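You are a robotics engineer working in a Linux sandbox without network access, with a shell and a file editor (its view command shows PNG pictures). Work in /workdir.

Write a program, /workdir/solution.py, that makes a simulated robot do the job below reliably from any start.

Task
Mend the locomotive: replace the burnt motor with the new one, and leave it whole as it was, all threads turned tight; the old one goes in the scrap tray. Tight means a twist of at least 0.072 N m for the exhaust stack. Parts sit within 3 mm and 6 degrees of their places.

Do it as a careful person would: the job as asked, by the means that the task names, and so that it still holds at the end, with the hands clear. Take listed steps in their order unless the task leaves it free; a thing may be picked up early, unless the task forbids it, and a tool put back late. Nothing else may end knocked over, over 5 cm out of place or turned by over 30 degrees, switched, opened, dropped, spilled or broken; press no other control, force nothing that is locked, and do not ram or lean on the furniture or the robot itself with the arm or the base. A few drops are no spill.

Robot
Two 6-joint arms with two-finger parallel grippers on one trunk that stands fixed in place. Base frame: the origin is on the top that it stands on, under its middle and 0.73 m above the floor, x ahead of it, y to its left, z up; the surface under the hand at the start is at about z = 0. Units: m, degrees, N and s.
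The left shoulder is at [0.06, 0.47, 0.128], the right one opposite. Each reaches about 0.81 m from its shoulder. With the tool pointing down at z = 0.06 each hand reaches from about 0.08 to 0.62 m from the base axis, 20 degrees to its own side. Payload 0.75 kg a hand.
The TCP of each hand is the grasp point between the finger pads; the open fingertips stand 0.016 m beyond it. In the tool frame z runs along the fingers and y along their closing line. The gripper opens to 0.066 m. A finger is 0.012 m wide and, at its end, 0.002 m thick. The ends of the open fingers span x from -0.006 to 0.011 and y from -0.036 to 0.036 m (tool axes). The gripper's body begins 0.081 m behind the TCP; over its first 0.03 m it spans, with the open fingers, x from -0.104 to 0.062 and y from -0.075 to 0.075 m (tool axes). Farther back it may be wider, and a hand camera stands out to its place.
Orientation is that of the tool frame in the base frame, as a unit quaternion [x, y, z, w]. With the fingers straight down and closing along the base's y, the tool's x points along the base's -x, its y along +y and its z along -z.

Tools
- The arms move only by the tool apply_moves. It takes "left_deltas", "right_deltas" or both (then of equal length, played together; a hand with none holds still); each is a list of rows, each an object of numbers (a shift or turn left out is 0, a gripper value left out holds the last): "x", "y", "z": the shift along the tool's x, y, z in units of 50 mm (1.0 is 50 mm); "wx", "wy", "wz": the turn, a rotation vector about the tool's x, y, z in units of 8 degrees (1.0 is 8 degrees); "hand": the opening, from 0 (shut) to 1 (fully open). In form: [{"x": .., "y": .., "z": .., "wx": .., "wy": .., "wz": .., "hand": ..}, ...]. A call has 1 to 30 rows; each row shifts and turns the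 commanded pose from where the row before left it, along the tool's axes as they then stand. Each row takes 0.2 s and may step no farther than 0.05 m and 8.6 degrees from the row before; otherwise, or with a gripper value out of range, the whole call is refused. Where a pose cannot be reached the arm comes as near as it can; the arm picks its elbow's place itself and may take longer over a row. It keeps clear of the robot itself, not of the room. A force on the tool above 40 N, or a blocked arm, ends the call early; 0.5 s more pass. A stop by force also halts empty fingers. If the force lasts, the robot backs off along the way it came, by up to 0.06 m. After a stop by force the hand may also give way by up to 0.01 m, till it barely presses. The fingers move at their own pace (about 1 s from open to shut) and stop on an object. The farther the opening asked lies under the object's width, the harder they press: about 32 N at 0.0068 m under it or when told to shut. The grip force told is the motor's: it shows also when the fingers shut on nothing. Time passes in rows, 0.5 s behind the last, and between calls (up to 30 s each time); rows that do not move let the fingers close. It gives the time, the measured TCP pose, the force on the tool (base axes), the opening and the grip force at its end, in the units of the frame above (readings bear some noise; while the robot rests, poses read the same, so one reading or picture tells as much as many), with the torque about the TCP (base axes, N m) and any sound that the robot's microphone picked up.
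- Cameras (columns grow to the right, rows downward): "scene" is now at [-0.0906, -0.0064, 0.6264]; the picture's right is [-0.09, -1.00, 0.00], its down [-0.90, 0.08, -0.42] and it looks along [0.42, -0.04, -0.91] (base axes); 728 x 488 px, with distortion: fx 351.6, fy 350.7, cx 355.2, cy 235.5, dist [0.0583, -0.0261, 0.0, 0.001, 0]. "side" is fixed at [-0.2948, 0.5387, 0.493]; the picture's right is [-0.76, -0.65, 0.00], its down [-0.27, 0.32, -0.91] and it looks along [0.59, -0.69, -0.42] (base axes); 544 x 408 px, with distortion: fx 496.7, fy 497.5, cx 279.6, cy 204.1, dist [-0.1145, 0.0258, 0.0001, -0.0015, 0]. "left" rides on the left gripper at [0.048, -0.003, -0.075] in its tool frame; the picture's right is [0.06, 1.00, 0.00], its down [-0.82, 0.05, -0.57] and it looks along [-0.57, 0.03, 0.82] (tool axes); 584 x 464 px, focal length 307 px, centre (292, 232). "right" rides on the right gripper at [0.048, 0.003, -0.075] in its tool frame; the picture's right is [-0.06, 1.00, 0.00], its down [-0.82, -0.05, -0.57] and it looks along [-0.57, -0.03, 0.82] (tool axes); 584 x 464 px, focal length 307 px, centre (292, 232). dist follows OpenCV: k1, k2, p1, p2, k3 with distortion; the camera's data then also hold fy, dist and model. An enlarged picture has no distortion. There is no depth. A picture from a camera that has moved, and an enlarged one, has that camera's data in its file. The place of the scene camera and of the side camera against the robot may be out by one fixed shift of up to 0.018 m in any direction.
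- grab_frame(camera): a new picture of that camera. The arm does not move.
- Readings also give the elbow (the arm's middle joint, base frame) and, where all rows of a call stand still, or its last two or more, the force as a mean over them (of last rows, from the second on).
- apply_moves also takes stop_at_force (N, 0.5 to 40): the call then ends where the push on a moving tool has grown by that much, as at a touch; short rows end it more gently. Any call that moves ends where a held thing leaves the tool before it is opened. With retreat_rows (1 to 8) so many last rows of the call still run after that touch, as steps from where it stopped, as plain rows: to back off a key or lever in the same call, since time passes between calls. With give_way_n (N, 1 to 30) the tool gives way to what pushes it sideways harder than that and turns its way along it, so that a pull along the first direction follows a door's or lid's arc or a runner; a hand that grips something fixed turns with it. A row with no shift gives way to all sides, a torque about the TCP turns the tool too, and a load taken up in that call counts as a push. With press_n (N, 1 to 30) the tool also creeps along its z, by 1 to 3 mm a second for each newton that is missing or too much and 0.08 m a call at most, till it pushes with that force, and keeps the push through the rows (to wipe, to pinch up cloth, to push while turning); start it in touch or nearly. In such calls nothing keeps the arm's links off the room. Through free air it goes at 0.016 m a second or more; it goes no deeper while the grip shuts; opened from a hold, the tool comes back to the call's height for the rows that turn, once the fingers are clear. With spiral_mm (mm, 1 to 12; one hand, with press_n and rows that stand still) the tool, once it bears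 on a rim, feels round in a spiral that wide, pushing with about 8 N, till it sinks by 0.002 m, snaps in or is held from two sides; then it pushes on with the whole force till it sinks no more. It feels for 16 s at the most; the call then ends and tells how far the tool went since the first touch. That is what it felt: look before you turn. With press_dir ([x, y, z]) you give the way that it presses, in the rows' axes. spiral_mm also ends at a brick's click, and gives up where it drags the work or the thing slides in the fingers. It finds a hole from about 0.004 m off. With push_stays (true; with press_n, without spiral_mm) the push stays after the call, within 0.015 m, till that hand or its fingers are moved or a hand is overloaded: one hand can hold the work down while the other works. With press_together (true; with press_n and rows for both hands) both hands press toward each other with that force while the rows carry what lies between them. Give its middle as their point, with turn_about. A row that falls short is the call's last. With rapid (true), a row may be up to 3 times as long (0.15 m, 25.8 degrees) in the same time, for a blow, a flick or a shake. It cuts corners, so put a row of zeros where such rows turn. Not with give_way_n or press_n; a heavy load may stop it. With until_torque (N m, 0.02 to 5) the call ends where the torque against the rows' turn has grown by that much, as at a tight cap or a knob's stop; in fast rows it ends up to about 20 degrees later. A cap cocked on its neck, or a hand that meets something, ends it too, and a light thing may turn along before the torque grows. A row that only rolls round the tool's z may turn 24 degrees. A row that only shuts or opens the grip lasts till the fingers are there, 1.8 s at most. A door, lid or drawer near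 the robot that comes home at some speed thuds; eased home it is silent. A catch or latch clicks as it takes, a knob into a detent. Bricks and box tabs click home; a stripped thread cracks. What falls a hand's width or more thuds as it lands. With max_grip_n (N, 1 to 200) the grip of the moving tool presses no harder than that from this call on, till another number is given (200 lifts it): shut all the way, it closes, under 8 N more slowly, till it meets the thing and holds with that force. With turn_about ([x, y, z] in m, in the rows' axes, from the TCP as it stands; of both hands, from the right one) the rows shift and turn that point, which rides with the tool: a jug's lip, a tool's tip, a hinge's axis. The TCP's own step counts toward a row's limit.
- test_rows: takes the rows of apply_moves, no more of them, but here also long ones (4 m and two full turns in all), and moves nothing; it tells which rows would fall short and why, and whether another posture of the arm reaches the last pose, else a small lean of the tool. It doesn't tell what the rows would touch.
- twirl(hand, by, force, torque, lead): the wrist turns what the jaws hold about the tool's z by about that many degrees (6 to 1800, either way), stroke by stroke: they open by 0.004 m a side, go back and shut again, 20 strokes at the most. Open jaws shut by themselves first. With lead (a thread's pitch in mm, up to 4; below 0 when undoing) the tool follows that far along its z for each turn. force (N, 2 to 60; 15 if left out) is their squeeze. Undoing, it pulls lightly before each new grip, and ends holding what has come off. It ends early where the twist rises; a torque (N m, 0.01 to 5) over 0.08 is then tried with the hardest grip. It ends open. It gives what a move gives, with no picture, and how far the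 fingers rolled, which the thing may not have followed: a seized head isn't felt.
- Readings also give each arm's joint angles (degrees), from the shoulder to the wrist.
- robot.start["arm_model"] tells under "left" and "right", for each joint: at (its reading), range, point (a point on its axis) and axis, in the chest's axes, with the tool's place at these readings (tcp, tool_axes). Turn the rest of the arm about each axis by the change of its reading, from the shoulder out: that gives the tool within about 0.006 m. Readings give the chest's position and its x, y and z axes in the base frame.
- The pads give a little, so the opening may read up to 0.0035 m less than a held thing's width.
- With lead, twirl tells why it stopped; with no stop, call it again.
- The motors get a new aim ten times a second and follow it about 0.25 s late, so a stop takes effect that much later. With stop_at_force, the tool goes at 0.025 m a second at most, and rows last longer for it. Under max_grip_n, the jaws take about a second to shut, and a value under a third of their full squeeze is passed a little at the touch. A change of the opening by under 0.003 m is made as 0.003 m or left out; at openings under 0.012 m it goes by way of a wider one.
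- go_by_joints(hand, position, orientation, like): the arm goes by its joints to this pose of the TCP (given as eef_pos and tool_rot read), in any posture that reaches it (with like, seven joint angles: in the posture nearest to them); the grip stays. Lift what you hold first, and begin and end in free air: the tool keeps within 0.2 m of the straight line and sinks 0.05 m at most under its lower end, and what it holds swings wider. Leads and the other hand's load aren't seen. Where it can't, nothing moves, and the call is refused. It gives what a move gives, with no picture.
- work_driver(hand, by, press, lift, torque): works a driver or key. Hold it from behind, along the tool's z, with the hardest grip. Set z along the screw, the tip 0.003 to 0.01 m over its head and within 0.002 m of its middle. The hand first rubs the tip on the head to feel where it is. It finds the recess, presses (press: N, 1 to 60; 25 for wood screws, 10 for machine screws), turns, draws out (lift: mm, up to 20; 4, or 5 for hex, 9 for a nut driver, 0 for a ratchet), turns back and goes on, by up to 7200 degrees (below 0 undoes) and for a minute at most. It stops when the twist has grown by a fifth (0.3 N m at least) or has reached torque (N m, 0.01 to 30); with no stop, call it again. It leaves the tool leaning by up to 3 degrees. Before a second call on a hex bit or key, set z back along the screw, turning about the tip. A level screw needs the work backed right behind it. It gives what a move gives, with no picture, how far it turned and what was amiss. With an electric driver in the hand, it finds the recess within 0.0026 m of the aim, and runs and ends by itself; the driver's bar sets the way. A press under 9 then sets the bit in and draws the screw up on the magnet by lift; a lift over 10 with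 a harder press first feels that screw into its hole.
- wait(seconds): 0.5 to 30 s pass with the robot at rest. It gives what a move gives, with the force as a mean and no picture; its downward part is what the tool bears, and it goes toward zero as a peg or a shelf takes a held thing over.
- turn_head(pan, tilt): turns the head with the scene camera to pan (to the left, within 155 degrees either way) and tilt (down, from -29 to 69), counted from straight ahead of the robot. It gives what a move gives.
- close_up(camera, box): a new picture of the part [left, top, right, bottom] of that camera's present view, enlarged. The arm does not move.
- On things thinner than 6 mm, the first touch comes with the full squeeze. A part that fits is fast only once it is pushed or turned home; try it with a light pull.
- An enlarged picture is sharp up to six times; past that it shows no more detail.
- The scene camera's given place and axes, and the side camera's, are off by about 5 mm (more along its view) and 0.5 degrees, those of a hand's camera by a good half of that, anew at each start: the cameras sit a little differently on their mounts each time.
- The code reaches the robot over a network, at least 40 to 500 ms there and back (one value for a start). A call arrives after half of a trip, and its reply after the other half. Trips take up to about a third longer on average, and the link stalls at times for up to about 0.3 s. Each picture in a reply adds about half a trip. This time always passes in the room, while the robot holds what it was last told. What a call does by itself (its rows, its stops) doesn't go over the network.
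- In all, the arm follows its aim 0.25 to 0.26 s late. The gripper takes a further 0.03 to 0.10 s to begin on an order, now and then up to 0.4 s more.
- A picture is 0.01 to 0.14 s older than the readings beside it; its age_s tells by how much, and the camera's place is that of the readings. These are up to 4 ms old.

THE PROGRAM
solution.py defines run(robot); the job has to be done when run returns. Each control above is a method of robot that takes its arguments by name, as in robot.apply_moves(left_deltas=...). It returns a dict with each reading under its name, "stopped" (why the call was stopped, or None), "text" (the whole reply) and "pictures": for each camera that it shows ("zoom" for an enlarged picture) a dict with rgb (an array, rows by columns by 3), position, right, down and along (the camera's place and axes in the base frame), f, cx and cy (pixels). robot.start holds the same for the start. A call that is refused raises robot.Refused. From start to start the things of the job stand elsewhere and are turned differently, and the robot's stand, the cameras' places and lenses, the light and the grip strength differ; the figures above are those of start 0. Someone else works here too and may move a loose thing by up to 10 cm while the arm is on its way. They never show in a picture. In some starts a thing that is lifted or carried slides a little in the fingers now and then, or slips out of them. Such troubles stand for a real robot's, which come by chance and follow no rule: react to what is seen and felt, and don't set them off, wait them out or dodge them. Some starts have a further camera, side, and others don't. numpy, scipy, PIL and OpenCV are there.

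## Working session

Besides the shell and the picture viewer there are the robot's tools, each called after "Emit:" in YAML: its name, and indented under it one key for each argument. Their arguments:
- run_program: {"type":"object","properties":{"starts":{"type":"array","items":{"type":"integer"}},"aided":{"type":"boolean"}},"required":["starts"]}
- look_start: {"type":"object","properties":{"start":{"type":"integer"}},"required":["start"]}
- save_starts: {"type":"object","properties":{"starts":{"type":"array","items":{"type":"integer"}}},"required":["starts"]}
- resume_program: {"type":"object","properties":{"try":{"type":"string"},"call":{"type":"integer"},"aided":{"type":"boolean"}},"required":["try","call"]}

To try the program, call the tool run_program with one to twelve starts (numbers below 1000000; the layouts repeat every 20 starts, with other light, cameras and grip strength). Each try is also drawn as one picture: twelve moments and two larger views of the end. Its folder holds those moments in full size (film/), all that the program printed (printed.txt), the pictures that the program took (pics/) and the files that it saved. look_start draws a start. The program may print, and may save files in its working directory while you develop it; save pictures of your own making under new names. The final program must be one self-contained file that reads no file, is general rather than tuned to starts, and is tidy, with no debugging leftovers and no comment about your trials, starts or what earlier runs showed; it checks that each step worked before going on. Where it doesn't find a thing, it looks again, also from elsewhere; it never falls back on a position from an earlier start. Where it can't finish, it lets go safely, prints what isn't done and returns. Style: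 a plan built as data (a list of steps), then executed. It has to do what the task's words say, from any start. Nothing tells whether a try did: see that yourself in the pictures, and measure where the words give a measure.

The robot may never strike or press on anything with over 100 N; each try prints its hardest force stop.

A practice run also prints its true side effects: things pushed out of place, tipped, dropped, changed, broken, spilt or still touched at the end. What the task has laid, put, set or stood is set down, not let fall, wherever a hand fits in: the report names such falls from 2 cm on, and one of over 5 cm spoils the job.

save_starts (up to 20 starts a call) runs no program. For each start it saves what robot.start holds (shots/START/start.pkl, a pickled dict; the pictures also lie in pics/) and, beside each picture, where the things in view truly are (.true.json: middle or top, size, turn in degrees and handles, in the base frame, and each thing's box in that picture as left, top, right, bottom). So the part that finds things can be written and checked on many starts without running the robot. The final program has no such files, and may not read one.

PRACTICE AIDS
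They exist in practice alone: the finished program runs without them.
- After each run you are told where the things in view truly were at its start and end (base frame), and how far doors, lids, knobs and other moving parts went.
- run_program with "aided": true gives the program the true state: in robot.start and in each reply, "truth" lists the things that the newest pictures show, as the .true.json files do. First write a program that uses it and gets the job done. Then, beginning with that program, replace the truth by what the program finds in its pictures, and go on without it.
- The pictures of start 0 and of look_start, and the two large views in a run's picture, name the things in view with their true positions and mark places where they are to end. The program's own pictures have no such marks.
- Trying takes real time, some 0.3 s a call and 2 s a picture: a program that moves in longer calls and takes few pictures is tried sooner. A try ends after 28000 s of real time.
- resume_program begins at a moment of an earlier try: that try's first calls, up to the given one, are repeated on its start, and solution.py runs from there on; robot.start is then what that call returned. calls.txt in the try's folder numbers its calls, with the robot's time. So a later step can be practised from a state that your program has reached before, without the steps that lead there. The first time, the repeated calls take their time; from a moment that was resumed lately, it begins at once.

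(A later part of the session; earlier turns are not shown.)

```bash
cd /workdir; cat src/e_arm.py src/f_bench.py
```

```text
# ----------------------------------------------------------------------------------- arms

JOINTS = [0, 1, 3, 4, 5, 6]
FULL_OPENING = 0.066
FRICTION_PLAY = np.radians([0.2, 1.1, 0.35, 0.22, 0.3, 0.22])
BIAS_SPREAD = np.radians([1.0, 1.0, 1.2, 2.0, 2.0, 3.0, 1.5, 2.0, 4.0, 4.0])
MOUNT_SPREAD = np.r_[np.array([0.6, 0.15, 0.3]) * MM, np.radians([0.4, 0.4, 0.4])]
FINGERTIPS = pose([0, 0, 0.016])
STILL = {"x": 0.0}


class Link:
    """The robot, its newest readings, and whether a catch has been heard."""

    def __init__(self, robot):
        self.robot, self.reading, self.snapped = robot, robot.start, False

    def call(self, name, **arguments):
        try:
            reply = getattr(self.robot, name)(**arguments)
        except self.robot.Refused as refusal:
            raise Trouble(f"{name} was refused: {refusal}") from refusal
        if "left_eef_pos" in reply:
            self.reading = reply
        heard = reply["text"].partition("heard:")[2].partition("\n")[0]
        self.snapped |= "snap" in heard or "click" in heard
        return reply

    def picture(self, camera, window=None):
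        if window is None:
            return self.call("grab_frame", camera=camera)["pictures"][camera]
        return self.call("close_up", camera=camera, box=[float(side) for side in window])["pictures"]["zoom"]

    def framed(self, camera, points, margin):
        """A picture of just the part of the view that holds these points, given in the camera's frame."""
        whole = self.robot.start["pictures"][camera]
        size = np.array(whole["rgb"].shape[1::-1])
        depth = np.maximum(points[:, 2:], 0.02)
        pixel = points[:, :2] / depth * whole["f"] + [whole["cx"], whole["cy"]]
        pad = margin / depth * whole["f"]
        low, high = np.clip((pixel - pad).min(0), 0, size), np.clip((pixel + pad).max(0), 0, size)
        half = size / 2 * max(((high - low) / size).max(), 0.25)
        if half[0] > 0.45 * size[0]:
            return self.picture(camera)
        middle = np.clip((low + high) / 2, half, size - half)
        return self.picture(camera, np.r_[middle - half, middle + half])


class Arm:
    """One arm: where its tool truly is, and moves that allow for the friction in its joints."""

    def __init__(self, link, side):
        self.link, self.side = link, side
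        start = link.robot.start
        model, chest = start["arm_model"][side], np.array(start["chest position"]).round(3)
        self.home = np.radians(model["at"])[JOINTS]
        self.limits = np.radians(model["range"])[JOINTS]
        self.pivots, self.axes = np.array(model["point"])[JOINTS] + chest, unit(np.array(model["axis"])[JOINTS])
        self.sense = np.sign(self.axes[0, 2])
        self.home_tool = pose(model["tcp"] + chest, Rotation.from_matrix(np.transpose(model["tool_axes"])).as_matrix())
        self.mount = inv(self.home_tool) @ told_camera(start["pictures"][side])
        self.bias, self.calibrated = np.zeros(len(BIAS_SPREAD)), False
        self.lag = np.array([-FRICTION_PLAY, FRICTION_PLAY])
        self.q = self.home
        self.read()
        self.aim = self.q

    def __getitem__(self, name):
        return self.link.reading[f"{self.side}_{name}"]

    @property
    def width(self):
        return self["gripper_width"]

    @property
    def tool(self):
        return self.true_tool(self.q)

    def bearing(self, T):
        """The heading from the shoulder to a pose."""
        away = T[:2, 3] - self.pivots[0, :2]
        return np.degrees(np.arctan2(away[1], away[0]))

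    def chain(self, q):
        """The tool's pose at these joint angles, with each joint's axis and pivot."""
        T, axes, pivots = np.eye(4), [], []
        turns = Rotation.from_rotvec(self.axes * (q - self.home)[:, None]).as_matrix()
        for turn, axis, pivot in zip(turns, self.axes, self.pivots):
            axes.append(T[:3, :3] @ axis)
            pivots.append(T[:3, :3] @ pivot + T[:3, 3])
            T = T @ pose(pivot - turn @ pivot, turn)
        return T @ self.home_tool, np.array(axes), np.array(pivots)

    def bend(self, q, bias):
        """How far the joints truly stand from their readings: fixed offsets and sag under the hand's weight."""
        _, axes, pivots = self.chain(q)
        lever = np.cross(pivots[5] - pivots, axes)[:, 2]
        return bias[:6] + np.r_[0, bias[6:], 0] * lever

    def true_tool(self, q, bias=None):
        return self.chain(q + self.bend(q, self.bias if bias is None else bias))[0]

    def solve(self, target, q):
        """Joint angles near q that put the tool's reading at the target, and how far they miss it."""
        for _ in range(40):
            T, axes, pivots = self.chain(q)
            miss = np.r_[target[:3, 3] - T[:3, 3], Rotation.from_matrix(target[:3, :3] @ T[:3, :3].T).as_rotvec()]
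            if abs(miss).max() < 1e-5:
                break
            J = np.c_[np.cross(axes, T[:3, 3] - pivots), axes].T
            step = np.linalg.solve(J.T @ J + 1e-5 * np.eye(6), J.T @ miss)
            q = q + step * min(1, 0.4 / abs(step).max())
        return q, abs(miss).max()

    def joints_for(self, target, near=None):
        """The readings at which the tool truly is at the target, or None if it is out of reach."""
        if near is None:
            bearing = self.bearing(target)
            near = np.radians([self.sense * bearing, 10, 70, 0, 100, self.sense * wrap(bearing - heading(target) - 180)])
        q, miss = self.solve(target, near)
        q = q - self.bend(q - self.bend(q, self.bias), self.bias)
        inside = (q > self.limits[:, 0] + 0.03).all() and (q < self.limits[:, 1] - 0.03).all() and q[2] > 0.2
        return q if miss < 1e-3 and inside else None

    def reaches(self, T, rise=0.035):
        """Whether the tool can be at this pose and a little over it, with room to spare in its joints."""
        joints = [self.joints_for(shifted(T, z=z)) for z in (0, rise)]
        return all(q is not None and abs(q[5]) < 2.9 and q[2] > 0.33 for q in joints)

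    def elbow_room(self, obstacles, T):
        """How near the obstacles come to the arm's links when the hand is over T."""
        shoulder = pose(self.pivots[0] * [1, 1, 0], spin("z", self.bearing(T)))
        return clearance(obstacles, shoulder, [box(0, norm(T[:2, 3] - shoulder[:2, 3]), -0.03, 0.03, 0.16, 0.5)])

    def stretched(self, T):
        """The pose itself if it is in reach, else with the fingers leaning as far outward as it takes."""
        across = spin("z", self.bearing(T))[:, 1]
        leaning = [pose(T[:3, 3], Rotation.from_rotvec(-across * a).as_matrix() @ T[:3, :3]) for a in np.arange(0, 0.5, 0.04)]
        return next((A for A in leaning if self.reaches(A, 0)), T)

    def read(self):
        told = pose(self["eef_pos"], Rotation.from_quat(self["tool_rot"]).as_matrix())
        self.q = self.solve(told, np.radians(self["joint angles"])[JOINTS])[0]

    def call(self, name, **arguments):
        reply = self.link.call(name, **arguments)
        self.read()
        return reply

    def send(self, rows, **options):
        stopped = self.call("apply_moves", **{f"{self.side}_deltas": rows}, **options)["stopped"]
        if stopped:
            self.aim = self.q
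        return stopped

    def line(self, q, target, pace):
        """Poses a row apart, straight from these joint angles to the target, the wrist rolling the way that it can."""
        here, end = self.true_tool(q), self.joints_for(target)
        if end is None:
            raise Trouble(f"the {self.side} hand cannot reach that far")
        roll = np.degrees(end[5] - q[5]) * self.sense
        unrolled = target @ pose(turn=spin("z", -roll))
        distance, angle = gap(here, unrolled)
        count = int(np.ceil(max(distance / pace, (angle + abs(roll)) / min(7.0, 600 * pace), 1e-3)))
        return [blend(here, unrolled, t) @ pose(turn=spin("z", roll * t)) for t in np.arange(1, count + 1) / count]

    def path(self, targets, pace):
        """Joint angles along straight lines through the targets, with a pause at each corner."""
        path = [self.q]
        for target in targets:
            path += path[1:][-1:]
            for T in self.line(path[-1], target, pace):
                path.append(self.joints_for(T, path[-1]))
                if path[-1] is None:
                    raise Trouble(f"the {self.side} hand cannot get there in a straight line")
        return path

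    def aim_at(self, aims, rest=0, opening=None, **options):
        """Sends the motors' aim through these joint angles. Tells why the call was stopped, if it was."""
        poses = [self.chain(q)[0] for q in [self.aim, *aims]]
        rows = [row for A, B in zip(poses, poses[1:]) for row in rows_between(A, B)] + [STILL] * rest
        if opening is not None:
            rows[0] = dict(rows[0], hand=float(opening / FULL_OPENING))
        self.aim = aims[-1]
        for k in range(0, len(rows), 30):
            stopped = self.send(rows[k:k + 30], **options)
            if stopped:
                return stopped
        return None

    def follow(self, path, opening=None, learn=True):
        """Leads each joint along the path by what its friction takes, and learns that from where it ends."""
        mark, way, aims = path[0].copy(), np.zeros(6), []
        for q, ahead in zip(path, path[1:] + path[-1:]):
            moving = abs(ahead - mark) > np.radians(0.02)
            turned = moving & (np.sign(ahead - mark) != way)
            way[moving], mark[moving] = np.sign(ahead - mark)[moving], ahead[moving]
            if q is not path[0] or turned.any():
                aims.append(q + np.select([way < 0, way > 0], self.lag, self.lag.mean(0)))
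        stopped = self.aim_at(aims + aims[-1:] * 2 + [path[-1] + self.lag.mean(0)], opening=opening)
        if stopped:
            raise Trouble(f"the {self.side} hand was stopped: {stopped}")
        if learn:
            short = np.clip(path[-1] - self.q, -FRICTION_PLAY, FRICTION_PLAY) * (way != 0)
            self.lag += short * np.where([way < 0, way > 0], 0.7, 0.35)
            play = np.clip((self.lag[1] - self.lag[0]) / 2, 0.4 * FRICTION_PLAY, 2 * FRICTION_PLAY)
            self.lag = self.lag.mean(0) + [-play, play]

    def relax(self):
        """Puts each joint's aim midway in its play, where it neither pushes nor creeps."""
        self.aim_at([self.q + self.lag.mean(0)])

    def go(self, *targets, pace=0.03, opening=None, learn=True):
        self.follow(self.path(targets, pace), opening, learn)

    def settle(self, target, within, depth=0.0):
        """Creeps till the point at that depth along the fingers is about within that distance of its place."""
        point = np.array([0, 0, depth])
        for slack in within + np.arange(20) * 0.08 * MM:
            miss, angle = carry(target, point) - carry(self.tool, point), gap(self.tool, target)[1]
            if angle > 1.0 + slack / MM / 3 or norm(miss) > 5 * MM:
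                self.go(target, pace=0.003)
            elif norm(miss[:2]) > slack or abs(miss[2]) > slack + 1 * MM:
                T, axes, pivots = self.chain(self.q)
                turns = np.linalg.solve(np.cross(axes, carry(T, point) - pivots)[:3].T, miss)
                self.aim_at([self.aim + np.r_[0.7 * turns, 0, 0, 0]])
            else:
                return
        raise Trouble(f"the {self.side} hand does not get to its place")

    def nodded(self, q, drop):
        """The joint angles at which the shoulder alone has lowered the tool by about so much."""
        return q + np.eye(6)[1] * drop / norm(self.chain(q)[0][:2, 3] - self.pivots[1, :2])

    def bear_down(self, step):
        """Nods the shoulder's aim down by a step. Tells how far the tool sank and what it then bears."""
        height = self.tool[2, 3]
        if self.aim_at([self.nodded(self.aim, step)], rest=3):
            raise Trouble(f"the {self.side} hand met something hard")
        return height - self.tool[2, 3], self["mean force"][2]

    def lower(self, most):
        """Lowers the tool by the shoulder alone till it is held up."""
        floor = self.tool[2, 3] - most
        self.aim_at([np.where(np.arange(6) == 1, self.q + self.lag[1], self.aim)], rest=3)
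        free, stalled = self["mean force"][2], 0
        while self.tool[2, 3] > floor:
            sank, load = self.bear_down(2 * MM)
            free, stalled = (min(free + 0.5, load), 0) if sank > 1 * MM else (free, stalled + 1)
            if stalled >= 5 or load > free + (7 if stalled >= 2 else 13):
                return
        raise Trouble(f"the {self.side} hand met nothing to set its load on")

    def press(self, most):
        """Bears down harder and harder till a catch snaps in, or the fingers slide; tells whether one did."""
        floor = self.tool[2, 3] - 4 * MM
        for _ in range(16):
            if self.link.snapped or self.bear_down(2 * MM)[1] > most or self.tool[2, 3] < floor:
                break
        return self.link.snapped

    def roll(self, to, step=20.0, **options):
        """Rolls the wrist to that many degrees, counted clockwise from above. Tells whether a twist ended it."""
        end = np.r_[self.aim[:5], np.radians(to) * self.sense]
        count = int(np.ceil(np.degrees(abs(end[5] - self.aim[5])) / step + 1e-6))
        rows = [{"wz": float(np.degrees(end[5] - self.aim[5]) * self.sense / count / 8)}] * count
        self.aim = end
        stopped = self.send(rows, **options)
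        if stopped and "torque" not in stopped:
            raise Trouble(f"the {self.side} hand was stopped: {stopped}")
        return bool(stopped)

    def wring(self, enough):
        """Rolls on by small steps till the twist is enough; tells whether it has come to that."""
        twists = [0.0] * 3
        for to in np.arange(np.degrees(self.aim[5]) * self.sense + 3, 170, 2)[:16]:
            self.roll(to)
            twists.append(self["torque"][2])
            if np.mean(twists[-3:]) > enough:
                return True
        return False

    def open(self, opening):
        self.send([{"hand": float(opening / FULL_OPENING)}])

    def shut(self, force):
        if self.send([{"hand": 0.0}, STILL], max_grip_n=force):
            self.send([{"hand": 0.0}, STILL], max_grip_n=force)

    def view(self, points=None, margin=0.012):
        """A picture from the hand's camera, enlarged round these points of the base frame."""
        if points is None:
            picture = self.link.picture(self.side)
        else:
            picture = self.link.framed(self.side, carry(inv(self.tool @ self.mount), points), margin)
        view = View(picture, self.tool @ self.mount)
        view.screens = [(fingers(self.width), self.tool, 0.7 * MM)]
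        return view

    def find_camera(self):
        """Finds how the camera sits on its mount from where the open fingers show."""
        view = View(self.link.picture(self.side), self.mount)
        fit = view.locate(finger_edges(self.width), np.eye(4), spread(3, 3, 0.3, 0.3))
        if fit.score > 0.85:
            self.mount = inv(fit.pose) @ self.mount
        return fit.score > 0.85

    def calibrate(self, sightings, mount, unsure):
        """Learns the joints' offsets and the camera's seat from (joints, pose seen) of one thing on the table."""
        seen = self.true_tool(sightings[-1][0]) @ self.mount @ sightings[-1][1]

        def parts(x):
            stand = pose(np.r_[seen[:2, 3] + x[16:18], 0], spin("z", heading(seen) + np.degrees(x[18])))
            return x[:10], FINGERTIPS @ twist(x[10:16]) @ inv(FINGERTIPS) @ mount, stand

        def misfit(x):
            bias, camera, stand = parts(x)
            misses = [untwist(inv(stand) @ self.true_tool(q, bias) @ camera @ T) / unsure for q, T in sightings]
            return np.concatenate(misses + [x[:10] / BIAS_SPREAD, x[10:16] / MOUNT_SPREAD])

        found = least_squares(misfit, np.r_[self.bias, np.zeros(9)], loss="soft_l1", f_scale=2.0, x_scale=0.01)
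        self.bias, self.mount, stand = parts(found.x)
        return stand, np.sqrt(np.mean(found.fun ** 2))


def rows_between(A, B):
    distance, angle = gap(A, B)
    count = int(np.ceil(max(distance / 0.048, angle / 8.3, 1e-3)))
    steps = [untwist(inv(blend(A, B, k / count)) @ blend(A, B, (k + 1) / count)) for k in range(count)]
    return [dict(zip(("x", "y", "z", "wx", "wy", "wz"), np.r_[v[:3] / 0.05, np.degrees(v[3:]) / 8].tolist()))
            for v in steps]


# ---------------------------------------------------------------------------------- bench

class Bench:
    """Where the things were last seen, and the room between them."""

    def __init__(self):
        self.at = {}
        self.fitted = (OLD_MOTOR, CLIP, BATTERY, BONNET, STACK)
        self.paper = np.zeros((0, 3))

    def shape(self, name):
        return locomotive(self.fitted) if name == LOCO else SHAPES[name]

    def seat(self, name):
        return self.at[LOCO] @ PARTS[name].seat

    def owner(self, name):
        return LOCO if name in self.fitted else name

    def where(self, name):
        return self.seat(name) if name in self.fitted else self.at[name]

    def take(self, name):
        self.fitted = tuple(other for other in self.fitted if other != name)
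        self.at.pop(name, None)

    def put(self, name, T):
        self.take(name)
        self.at[name] = T

    def fit(self, name):
        self.take(name)
        self.fitted += (name,)

    def bears(self, name, T):
        """Whether a pose is over a thing's footprint."""
        return (abs((inv(self.at[name]) @ T)[:2, 3]) < self.shape(name).corners.max(0)[:2]).all()

    def move(self, name, T):
        """Notes a thing's new place; parts that lie on it go along."""
        if name in self.at and name not in PARTS:
            shift = T @ inv(self.at[name])
            self.at.update({part: shift @ place for part, place in self.at.items() if part in PARTS and self.bears(name, place)})
        self.at[name] = T

    def screens(self, but=None, margin=1.5 * MM):
        return [(self.shape(name), T, margin) for name, T in self.at.items() if name != but]

    def things(self, grain, but=None):
        return np.vstack([carry(T, shape.skin(grain)) for shape, T, _ in self.screens(but)] + [np.zeros((1, 3))])

    def obstacles(self, grain=0.012, but=None):
        """Points on the things, on the robot's pole and on the leaflet, which leans back from its foot."""
        leaflet = [self.paper + [0.36 * z, 0, z] for z in np.arange(0, 0.3, 0.03)]
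        return np.vstack([self.things(grain, but), POLE, *leaflet])


def lowest(T, solids):
    return min(carry(T, corners)[:, 2].min() for corners in solids)


def clearance(obstacles, T, boxes):
    """How near the obstacles come to the boxes, which are given in the frame T."""
    points = carry(inv(T), obstacles)
    return min(norm(np.maximum(np.maximum(b.min(0) - points, points - b.max(0)), 0), axis=1).min() for b in boxes)
```

```bash
cd /workdir; cat src/g_job.py
```

```text
# ------------------------------------------------------------------------------------ job

WILD, ROUGH, FINE = spread(12, 6, 2, 4), spread(10, 3.5, 1, 4), spread(1.5, 1, 0.4, 0.7)
IN_FINGERS = np.r_[np.array([2.5, 0.5, 2.5]) * MM, np.radians([1.0, 4.0, 0.8])]
SLID = IN_FINGERS * [3, 1, 3, 1, 4, 1]
VANTAGE = {LOCO: (0.03, 0.18), TRAY: (0.04, 0.16), REST: (0.02, 0.14), BONNET: (0.01, 0.13)}
HALF_TURN = pose(turn=spin("z", 180))
REACH = (0.21, 0.59)
SWING = 150
STROKE_LEAD = 0.8 * MM


def convincing(fit):
    return fit.score > 0.4 and fit.colour > 0.2 and merit_of(fit) > 0.75


class Job:
    def __init__(self, robot):
        self.link, self.bench = Link(robot), Bench()
        self.arms = [Arm(self.link, side) for side in ("right", "left")]
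        self.arm, self.held, self.in_hand = self.arms[0], None, None

    # Moving about

    def bulk(self):
        """The room that the hand takes with what it holds, in the tool's frame."""
        if self.held:
            return hand_boxes(self.arm.width) + [carry(self.in_hand, SHAPES[self.held].corners)]
        return hand_boxes(FULL_OPENING)

    def roomy(self, T):
        return self.arm.joints_for(T) is not None and clearance(self.bench.obstacles(), T, self.bulk()) > 0.012

    def travel(self, target, opening=None):
        """Up, over whatever stands between, and down; a part is carried slowly and no higher than it takes."""
        margin, floor, pace = (0.009, 0.02, 0.015) if self.held else (0.02, 0.07, 0.03)
        here, things, bulk, height = self.arm.tool, self.bench.things(4 * MM), self.bulk(), 0.0
        for T in [here] + self.arm.line(self.arm.q, target, 0.008):
            A = shifted(T, z=max(0, height - T[2, 3]))
            while lowest(A, bulk) < floor or clearance(things, A, bulk) < margin:
                A = shifted(A, z=5 * MM)
                height = A[2, 3]
        over = [self.arm.stretched(shifted(T, z=height - T[2, 3])) for T in (here, target) if T[2, 3] < height]
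        self.arm.go(*over, target, pace=pace, opening=opening)

    def withdraw(self):
        place = self.arm.pivots[0] * [1, 0.85, 0] + [0.22, 0, 0.26]
        target = pose(place, pointing_down(self.arm.bearing(pose(place))))
        if gap(self.arm.tool, target)[0] > 0.03:
            self.travel(target, opening=None if self.held else FULL_OPENING)

    def use(self, arm):
        if arm is not self.arm:
            self.withdraw()
            self.arm = arm
        if not arm.calibrated:
            self.calibrate()

    def nearer_arm(self, name):
        return min(self.arms, key=lambda arm: norm(self.bench.where(name)[:2, 3] - arm.pivots[0, :2]))

    def worker(self):
        """The arm that reaches every seat of the locomotive."""
        for arm in self.arms:
            if all(arm.reaches(self.bench.seat(name) @ part.grip) for name, part in PARTS.items()):
                return arm
        raise Trouble("neither hand reaches all of the locomotive")

    # Finding things

    def note(self, name, fit):
        """Keeps a convincing fit; a thing that looks the same from both ends keeps its heading."""
        if not convincing(fit):
            return False
        T, before = fit.pose, self.bench.at.get(name)
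        if name == STACK:
            T = T @ pose(turn=spin("z", heading(before) - heading(T)))
        elif name in (TRAY, REST, BONNET, BATTERY, CLIP) and before is not None and T[:3, 0] @ before[:3, 0] < 0:
            T = T @ HALF_TURN
        self.bench.move(name, T)
        return True

    def screen(self, view, name):
        """Tells the view what may stand in front of the thing."""
        view.screens = self.bench.screens(but=name) + [(fingers(arm.width), arm.tool, 0.7 * MM) for arm in self.arms]
        if self.held not in (None, name):
            view.screens.append((SHAPES[self.held], self.arm.tool @ self.in_hand, 1.5 * MM))
        return view

    def sight(self, name, unsure, view=None):
        """Looks for a thing about where it was, with the hand's camera."""
        shape, guess = self.bench.shape(name), self.bench.at[name]
        view = view or self.arm.view(carry(guess, shape.corners), 0.006 + 2.5 * unsure[0])
        guess = level(guess) if lean(guess) < 3 else guess
        return self.note(name, self.screen(view, name).locate(shape, guess, unsure))

    def sweep(self, name, view):
        place = self.bench.at[name][:3, 3] * [1, 1, 0]
        return self.note(name, self.screen(view, name).sweep(self.bench.shape(name), place, 0.11))

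    def search(self, name):
        """Looks for a thing round where it was, with the scene camera."""
        self.withdraw()
        camera = told_camera(self.link.picture("scene"))
        picture = self.link.framed("scene", carry(inv(camera), self.bench.at[name][None, :3, 3]), 0.14)
        return self.sweep(name, View(picture))

    def vantage(self, name):
        back, height = VANTAGE.get(name, (0.0, 0.095))
        for turn in (0, 180, 90, -90):
            for side in (-0.1, 0.1) if self.held == BONNET else (0,):
                for extra in (0, 0.04):
                    T = pose(self.bench.at[name][:3, 3], spin("z", heading(self.bench.at[name]) + turn))
                    T = self.arm.stretched(T @ pose([back + extra, side, height + extra], pointing_down(180)))
                    if self.roomy(T):
                        return T
        raise Trouble(f"the {self.arm.side} hand cannot get over the {name}")

    def find(self, name):
        """Brings the hand over a thing and sees where it is, looking farther afield if it has moved."""
        for _ in range(4):
            before = self.bench.at[name]
            self.travel(self.vantage(name), opening=None if self.held else FULL_OPENING)
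            self.check_hold()
            if self.sight(name, ROUGH if self.arm.calibrated else WILD) or self.sweep(name, self.arm.view()):
                distance, angle = gap(before, self.bench.at[name])
                if distance < 0.02 and angle < 15:
                    return
            elif not self.search(name):
                break
        raise Trouble(f"the {name} was not found")

    def survey(self):
        """Clears the view, and finds the things and the leaflet with the scene camera."""
        self.stand_clear()
        for pan in (None, 0, 25, -25):
            if pan is not None:
                self.link.call("turn_head", pan=pan, tilt=60)
            view = View(self.link.picture("scene"))
            for name, colour, height in ((LOCO, "yellow", 0.07), (TRAY, "red", 0.01), (REST, "blue", 0.006)):
                for place in [p for p in view.patches(colour, height) if 0 < p[0] < 0.65 and abs(p[1]) < 0.55][:3]:
                    if name not in self.bench.at:
                        self.note(name, self.screen(view, name).sweep(self.bench.shape(name), place, 0.04))
            if all(name in self.bench.at for name in (LOCO, TRAY, REST)):
                break
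        else:
            raise Trouble("the locomotive, the tray and the motor's rest were not all found")
        view.screens = self.bench.screens(margin=8 * MM)
        self.bench.paper = view.paper_foot()
        for name in (TRAY, REST):
            T = self.bench.at[name]
            if abs(wrap(heading(T) - self.nearer_arm(name).bearing(T))) < 90:
                self.bench.at[name] = T @ HALF_TURN
        self.bench.at[NEW_MOTOR] = self.bench.at[REST]
        self.search(NEW_MOTOR)

    def calibrate(self):
        """Learns how the arm's readings are out, from looks at one thing with the wrist turned this way and that."""
        arm = self.arm
        name, unsure = (LOCO, spread(0.5, 0.5, 0.25, 0.2)) if arm is self.arms[0] else (REST, spread(0.6, 0.8, 0.5, 0.2))
        arm.find_camera()
        mount, sightings = arm.mount, []
        self.find(name)
        for roll, back, side, rise in ((0, 0, 0, 0.02), (-70, 0, 0.03, 0), (0, 0.06, 0, 0), (70, 0, -0.03, 0),
                                       (-70, 0.03, -0.03, 0.02), (70, 0.03, 0.03, 0.02), (0, 0.04, 0.04, 0.04)):
            T = self.bench.at[name]
            T = pose(T[:3, 3] * [1, 1, 0], spin("z", arm.bearing(T))) @ pose([-back, side, VANTAGE[name][1] + rise])
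            T = T @ pose(turn=spin("z", roll)) @ pose([-0.02, 0, 0], pointing_down(0))
            if not self.roomy(T):
                continue
            self.travel(T)
            if not self.sight(name, WILD):
                sightings = []
                self.find(name)
                continue
            sightings.append((arm.q, inv(arm.tool @ arm.mount) @ self.bench.at[name]))
            stand, misfit = arm.calibrate(sightings, mount, unsure)
            self.bench.move(name, stand)
            if len(sightings) >= 4 and misfit < 0.3 * len(sightings):
                arm.calibrated = True
                return
        raise Trouble(f"the {arm.side} arm could not be set true")

    # Handling parts

    def check_hold(self, view=None):
        """Makes sure that the part is still in the fingers; given a view, sees how it sits in them."""
        name = self.held
        if name and self.arm.width < PARTS[name].width - 5 * MM:
            raise Trouble(f"the {name} slipped out of the fingers")
        if name and view:
            self.screen(view, name)
            near, far = (view.locate(SHAPES[name], self.arm.tool @ self.in_hand, unsure) for unsure in (IN_FINGERS, SLID))
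            fit = far if merit_of(far) > merit_of(near) + 0.05 else near
            if not convincing(fit):
                raise Trouble(f"the {name} does not show in the fingers")
            self.in_hand = inv(self.arm.tool) @ fit.pose

    def well_held(self):
        part = PARTS[self.held]
        return (abs(untwist(self.in_hand @ part.grip)) < part.leeway).all()

    def hold(self, name, grip):
        """Notes that the fingers have the part; they square it across their closing line."""
        seen = untwist(inv(grip) @ inv(self.bench.where(name)) @ self.arm.tool)
        self.held, self.in_hand = name, inv(grip @ twist(seen * [1, 0, 1, 0, 1, 0]))
        self.bench.take(name)

    def lose_hold(self):
        self.bench.put(self.held, self.arm.tool @ self.in_hand)
        self.held = None

    def over_seat(self):
        """How far the held part is over its seat."""
        return (inv(self.bench.seat(self.held)) @ self.arm.tool @ self.in_hand)[2, 3]

    def choose(self, name, first):
        """An arm and a grip that can take the part as it lies: that arm and the usual grip, if they can."""
        part, obstacles = PARTS[name], self.bench.obstacles(6 * MM, but=self.bench.owner(name))
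        obstacles = obstacles[obstacles[:, 2] > 0.012]
        grips = [pose(turn=spin("z", turn)) @ part.grip for turn in (range(0, 360, 30) if name == STACK else (0, 180))]
        for arm in sorted(self.arms, key=lambda arm: arm is not first):
            for grip in grips:
                T = self.bench.where(name) @ grip
                if arm.reaches(T) and clearance(obstacles, T, hand_boxes(part.opening)) > 2 * MM:
                    return arm, grip
        raise Trouble(f"neither hand can get at the {name}")

    def reach_for(self, name, grip):
        """Brings the open fingers to the part's sides."""
        owner = self.bench.owner(name)
        self.travel(shifted(self.bench.where(name) @ grip, z=0.033), opening=PARTS[name].opening)
        if not self.sight(owner, FINE):
            raise Trouble(f"the {owner} is not where it was")
        self.arm.go(self.bench.where(name) @ grip, pace=0.005)
        self.arm.settle(self.bench.where(name) @ grip, (0.5 if name == STACK else 0.9) * MM)

    def grasp(self, name):
        self.arm.shut(PARTS[name].squeeze)
        if abs(self.arm.width + 1 * MM - PARTS[name].width) > 3 * MM:
            raise Trouble(f"the fingers did not close on the {name}")

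    def comes_off(self):
        """Pulls lightly at the held part and tells whether the locomotive stays behind; if not, lets it down again."""
        start, stand, before = self.arm.tool, self.bench.at[LOCO], self.over_seat()
        self.arm.go(shifted(start, z=0.011), pace=0.003, learn=False)
        free = self.sight(LOCO, spread(2, 4, 2, 1)) and self.over_seat() > before + 4 * MM
        self.bench.move(LOCO, stand)
        if not free:
            self.arm.go(start, pace=0.003, learn=False)
            self.bench.fit(self.held)
            self.held = None
        return free

    def lift(self):
        self.arm.go(self.arm.stretched(shifted(self.arm.tool, z=0.02)), pace=0.006)
        self.check_hold(self.arm.view())

    def pick(self, name, first):
        """Takes a part up, with that arm if it can."""
        arm, _ = self.choose(name, first)
        self.use(arm)
        self.find(self.bench.owner(name))
        arm, grip = self.choose(name, first)
        if arm is not self.arm:
            raise Trouble(f"the {name} has moved out of the {self.arm.side} hand's reach")
        if name == STACK:
            self.bench.at[name], grip = self.bench.at[name] @ grip @ inv(PARTS[name].grip), PARTS[name].grip
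        self.reach_for(name, grip)
        self.grasp(name)
        self.hold(name, grip)
        if name not in (CLIP, STACK) or gap(self.bench.seat(name), self.arm.tool @ self.in_hand)[0] > 0.01:
            self.arm.go(shifted(self.arm.tool, z=0.011), pace=0.003, learn=False)
        elif not self.comes_off():
            raise Trouble(f"the {name} does not come off")
        self.lift()

    def fetch(self, name, arm):
        """Gets a part well into that arm's hand, if need be by putting it down and taking it anew."""
        for _ in range(3):
            if self.held != name:
                self.pick(name, arm)
            if self.arm is arm and self.well_held():
                return
            self.park(arm)
        raise Trouble(f"the {name} does not come to sit well in the {arm.side} hand")

    def release(self):
        name = self.held
        self.arm.relax()
        self.lose_hold()
        self.arm.open(PARTS[name].opening)
        self.arm.go(shifted(self.arm.tool, z=0.035), pace=0.008)

    def set_down(self, place):
        self.travel(shifted(place @ inv(self.in_hand), z=0.009))
        self.check_hold()
        self.arm.lower(0.03)
        self.release()

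    def free_spot(self, name, taker):
        """A clear place on the table for the held part, near at hand, where that arm can take it again."""
        obstacles, here, grip = self.bench.obstacles(), self.arm.tool, inv(self.in_hand)
        hands = [(self.arm, grip), (taker, PARTS[name].grip)]
        boxes, spots = hand_boxes(PARTS[name].opening), []
        for x, y in product(np.arange(0.02, 0.55, 0.015), np.arange(-0.44, 0.45, 0.015)):
            spans = [norm([x, y] - arm.pivots[0, :2]) for arm, _ in hands]
            if REACH[0] < min(spans) and max(spans) < REACH[1]:
                cost = norm([x, y] - here[:2, 3]) + 3 * max(0, max(spans) - 0.48)
                spots += [(cost + 0.0005 * abs(wrap(yaw + heading(grip) - heading(here))), x, y, yaw)
                          for yaw in range(0, 360, 30)]

        def rooms(T):
            yield clearance(obstacles, T, [SHAPES[name].corners]) - 0.008
            for arm, hold in hands:
                yield clearance(obstacles, T @ hold, boxes)
                yield arm.elbow_room(obstacles, T)
            high = [shifted(A, z=0.17 - A[2, 3]) for A in (here, T @ grip)]
            for t in (0.5, 0.75, 1):
                yield clearance(obstacles, blend(*high, t), boxes)
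            yield REACH[1] + 0.008 - norm(T[:2, 3] - taker.pivots[0, :2])
            yield float(all(arm.reaches(T @ hold) for arm, hold in hands))

        best, most = None, 0.008
        for _, x, y, yaw in sorted(spots):
            T = pose([x, y, 0], spin("z", yaw))
            if all(room > most for room in rooms(T)):
                best, most = T, min(rooms(T))
                if most > 0.027:
                    break
        if best is None:
            raise Trouble(f"there is no room to put the {name} down")
        return best

    def park(self, taker):
        self.set_down(self.free_spot(self.held, taker))

    def offer(self):
        """Lowers the held part by sight till it rests in its seat."""
        arm, name = self.arm, self.held
        entry = PARTS[name].entry

        def at_height(height):
            return self.bench.seat(name) @ pose([0, 0, height]) @ inv(self.in_hand)

        def hover():
            return arm.true_tool(arm.nodded(arm.joints_for(at_height(entry - 1 * MM), arm.q), -4.5 * MM))

        def look():
            view = arm.view()
            self.check_hold(view)
            if not self.well_held():
                raise Trouble(f"the {name} has slid in the fingers")
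            if not self.sight(LOCO, FINE, view):
                raise Trouble("the locomotive is not where it was")

        if name == BONNET:
            self.find(LOCO)
            self.travel(at_height(0.085) @ pose([0.003, 0, 0]))
            arm.settle(at_height(0.085) @ pose([0.003, 0, 0]), 1.5 * MM)
            arm.go(at_height(0.047) @ pose([0.003, 0, 0]), pace=0.006)
            look()
            arm.settle(at_height(0.036), 1 * MM, 0.04)
        else:
            self.travel(at_height(0.03))
            look()
        for _ in range(3):
            arm.go(hover(), pace=0.005)
            look()
            arm.settle(hover(), 0.5 * MM, self.in_hand[2, 3])
            arm.lower(entry + 0.012)
            if self.over_seat() < PARTS[name].proud:
                return
        raise Trouble(f"the {name} does not go into its seat")

    def confirm(self, name, slack=0.0):
        """Sees whether the part sits where it belongs in the locomotive, or at most that much higher; tells how high."""
        self.bench.put(name, shifted(self.bench.seat(name), z=slack / 2))
        self.travel(self.vantage(LOCO), opening=FULL_OPENING)
        view = self.arm.view(carry(self.bench.at[LOCO], SHAPES[LOCO].corners))
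        if not self.sight(LOCO, FINE, view):
            raise Trouble("the locomotive is not where it was")
        if not self.sight(name, spread(1.5, 2, 2, 2), view):
            raise Trouble(f"the {name} does not show at its place")
        rise = np.clip(self.bench.at[name][2, 3] - self.bench.seat(name)[2, 3], 0, slack)
        distance, angle = gap(shifted(self.bench.seat(name), z=rise), self.bench.at[name])
        if distance > 2.5 * MM or angle > 4:
            raise Trouble(f"the {name} does not sit right")
        self.bench.fit(name)
        return rise

    def regrip(self, name, roll, rise):
        """Opens round a part that is so far up its thread, rolls the wrist to that angle and shuts again."""
        arm, seat = self.arm, self.bench.seat(name)
        arm.open(PARTS[name].opening)
        arm.roll(roll)
        arm.settle(seat @ pose([0, 0, rise], spin("z", heading(arm.tool) - heading(seat))) @ PARTS[name].grip, 1.2 * MM)
        self.grasp(name)

    # The steps

    def bring_near(self, name):
        worker = self.worker()
        if not self.held and self.choose(name, worker)[0] is not worker:
            self.pick(name, worker)
        if self.held:
            self.park(worker)

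    def unscrew(self, name):
        if name in self.bench.fitted:
            self.use(self.worker())
            self.find(LOCO)
            self.reach_for(name, PARTS[name].grip)
            for stroke in range(12):
                self.regrip(name, SWING, min(stroke / 6, 1) * THREAD_LENGTH)
                self.arm.roll(-SWING)
                if stroke >= 6:
                    self.bench.put(name, self.arm.tool @ inv(PARTS[name].grip))
                    self.hold(name, PARTS[name].grip)
                    if self.comes_off():
                        break
            else:
                raise Trouble(f"the {name} does not come off")
            self.lift()
        self.lay_aside(name)

    def lay_aside(self, name):
        if name in self.bench.fitted:
            self.pick(name, self.worker())
        if self.held:
            self.park(self.worker())

    def scrap(self, name):
        def berth():
            return level(self.bench.at[TRAY]) @ pose([0.007, 0, 0.004])

        arm = next((arm for arm in self.arms if arm.reaches(berth() @ PARTS[name].grip)), self.nearer_arm(TRAY))
        self.fetch(name, arm)
        self.travel(shifted(berth() @ inv(self.in_hand), z=0.05))
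        if not self.sight(TRAY, WILD):
            self.find(TRAY)
        self.set_down(berth())
        self.find(name)
        if (abs((inv(berth()) @ self.bench.at[name])[:3, 3]) > [0.03, 0.025, 0.008]).any():
            raise Trouble(f"the {name} does not lie in the tray")

    def fit(self, name):
        self.fetch(name, self.worker())
        self.link.snapped = False
        self.offer()
        home = name != CLIP or self.arm.press(34)
        self.release()
        if not home:
            raise Trouble(f"the {name} does not snap home")
        self.confirm(name)

    def screw_on(self, name):
        if name not in self.bench.fitted:
            self.fetch(name, self.worker())
            self.offer()
            self.release()
        arm, idle = self.arm, [0.03]
        rise = self.confirm(name, THREAD_LENGTH)
        self.reach_for(name, shifted(PARTS[name].grip, z=rise))
        for stroke in range(12):
            self.regrip(name, -SWING, max(rise - stroke * STROKE_LEAD, 0))
            if not arm.roll(SWING - 25, step=11, until_torque=0.05):
                idle.append(arm["torque"][2])
            elif arm.wring(np.median(idle) + 0.1):
                break
        else:
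            raise Trouble(f"the {name} does not come tight")
        arm.open(PARTS[name].opening)
        self.confirm(name)

    def stand_clear(self):
        for self.arm in self.arms[::-1]:
            self.withdraw()

    # When something goes wrong

    def recover(self):
        """Notes a part that is lost, and lets go of anything that is not being carried."""
        self.arm.call("wait", seconds=1)
        if self.held and self.arm.width < PARTS[self.held].width - 5 * MM:
            name = self.held
            self.lose_hold()
            self.bench.at[name] = level(shifted(self.bench.at[name], z=-self.bench.at[name][2, 3]))
        if not self.held:
            self.arm.relax()
            self.arm.open(min(FULL_OPENING, self.arm.width + 0.014))

    def give_up(self):
        """Puts down what is held and takes the hands away, as far as that can be done."""
        for action in (self.recover, lambda: self.held and self.park(self.arm), self.stand_clear):
            try:
                action()
            except Trouble as trouble:
                print(f"While stopping, {trouble}.")


PLAN = [
    ("find the things", Job.survey),
    ("put the new motor within reach", Job.bring_near, NEW_MOTOR),
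    ("unscrew the exhaust stack", Job.unscrew, STACK),
    ("lift off the bonnet", Job.lay_aside, BONNET),
    ("lift out the battery pack", Job.lay_aside, BATTERY),
    ("pull off the motor clip", Job.lay_aside, CLIP),
    ("put the burnt motor in the scrap tray", Job.scrap, OLD_MOTOR),
    ("fit the new motor", Job.fit, NEW_MOTOR),
    ("press the motor clip home", Job.fit, CLIP),
    ("fit the battery pack", Job.fit, BATTERY),
    ("fit the bonnet", Job.fit, BONNET),
    ("screw the exhaust stack on tight", Job.screw_on, STACK),
    ("take the hands away", Job.stand_clear),
]
TRIES = 5


def attempt(job, title, step, *things):
    for tried in range(TRIES):
        try:
            if tried:
                job.recover()
            step(job, *things)
            return True
        except Trouble as trouble:
            print(f"Trying to {title}: {trouble}.")
    return False


def run(robot):
    job = Job(robot)
    for done, entry in enumerate(PLAN):
        if not attempt(job, *entry):
            job.give_up()
            print("Not done: " + "; ".join(title for title, *_ in PLAN[done:]) + ".")
            return
    print("The locomotive is mended.")
```

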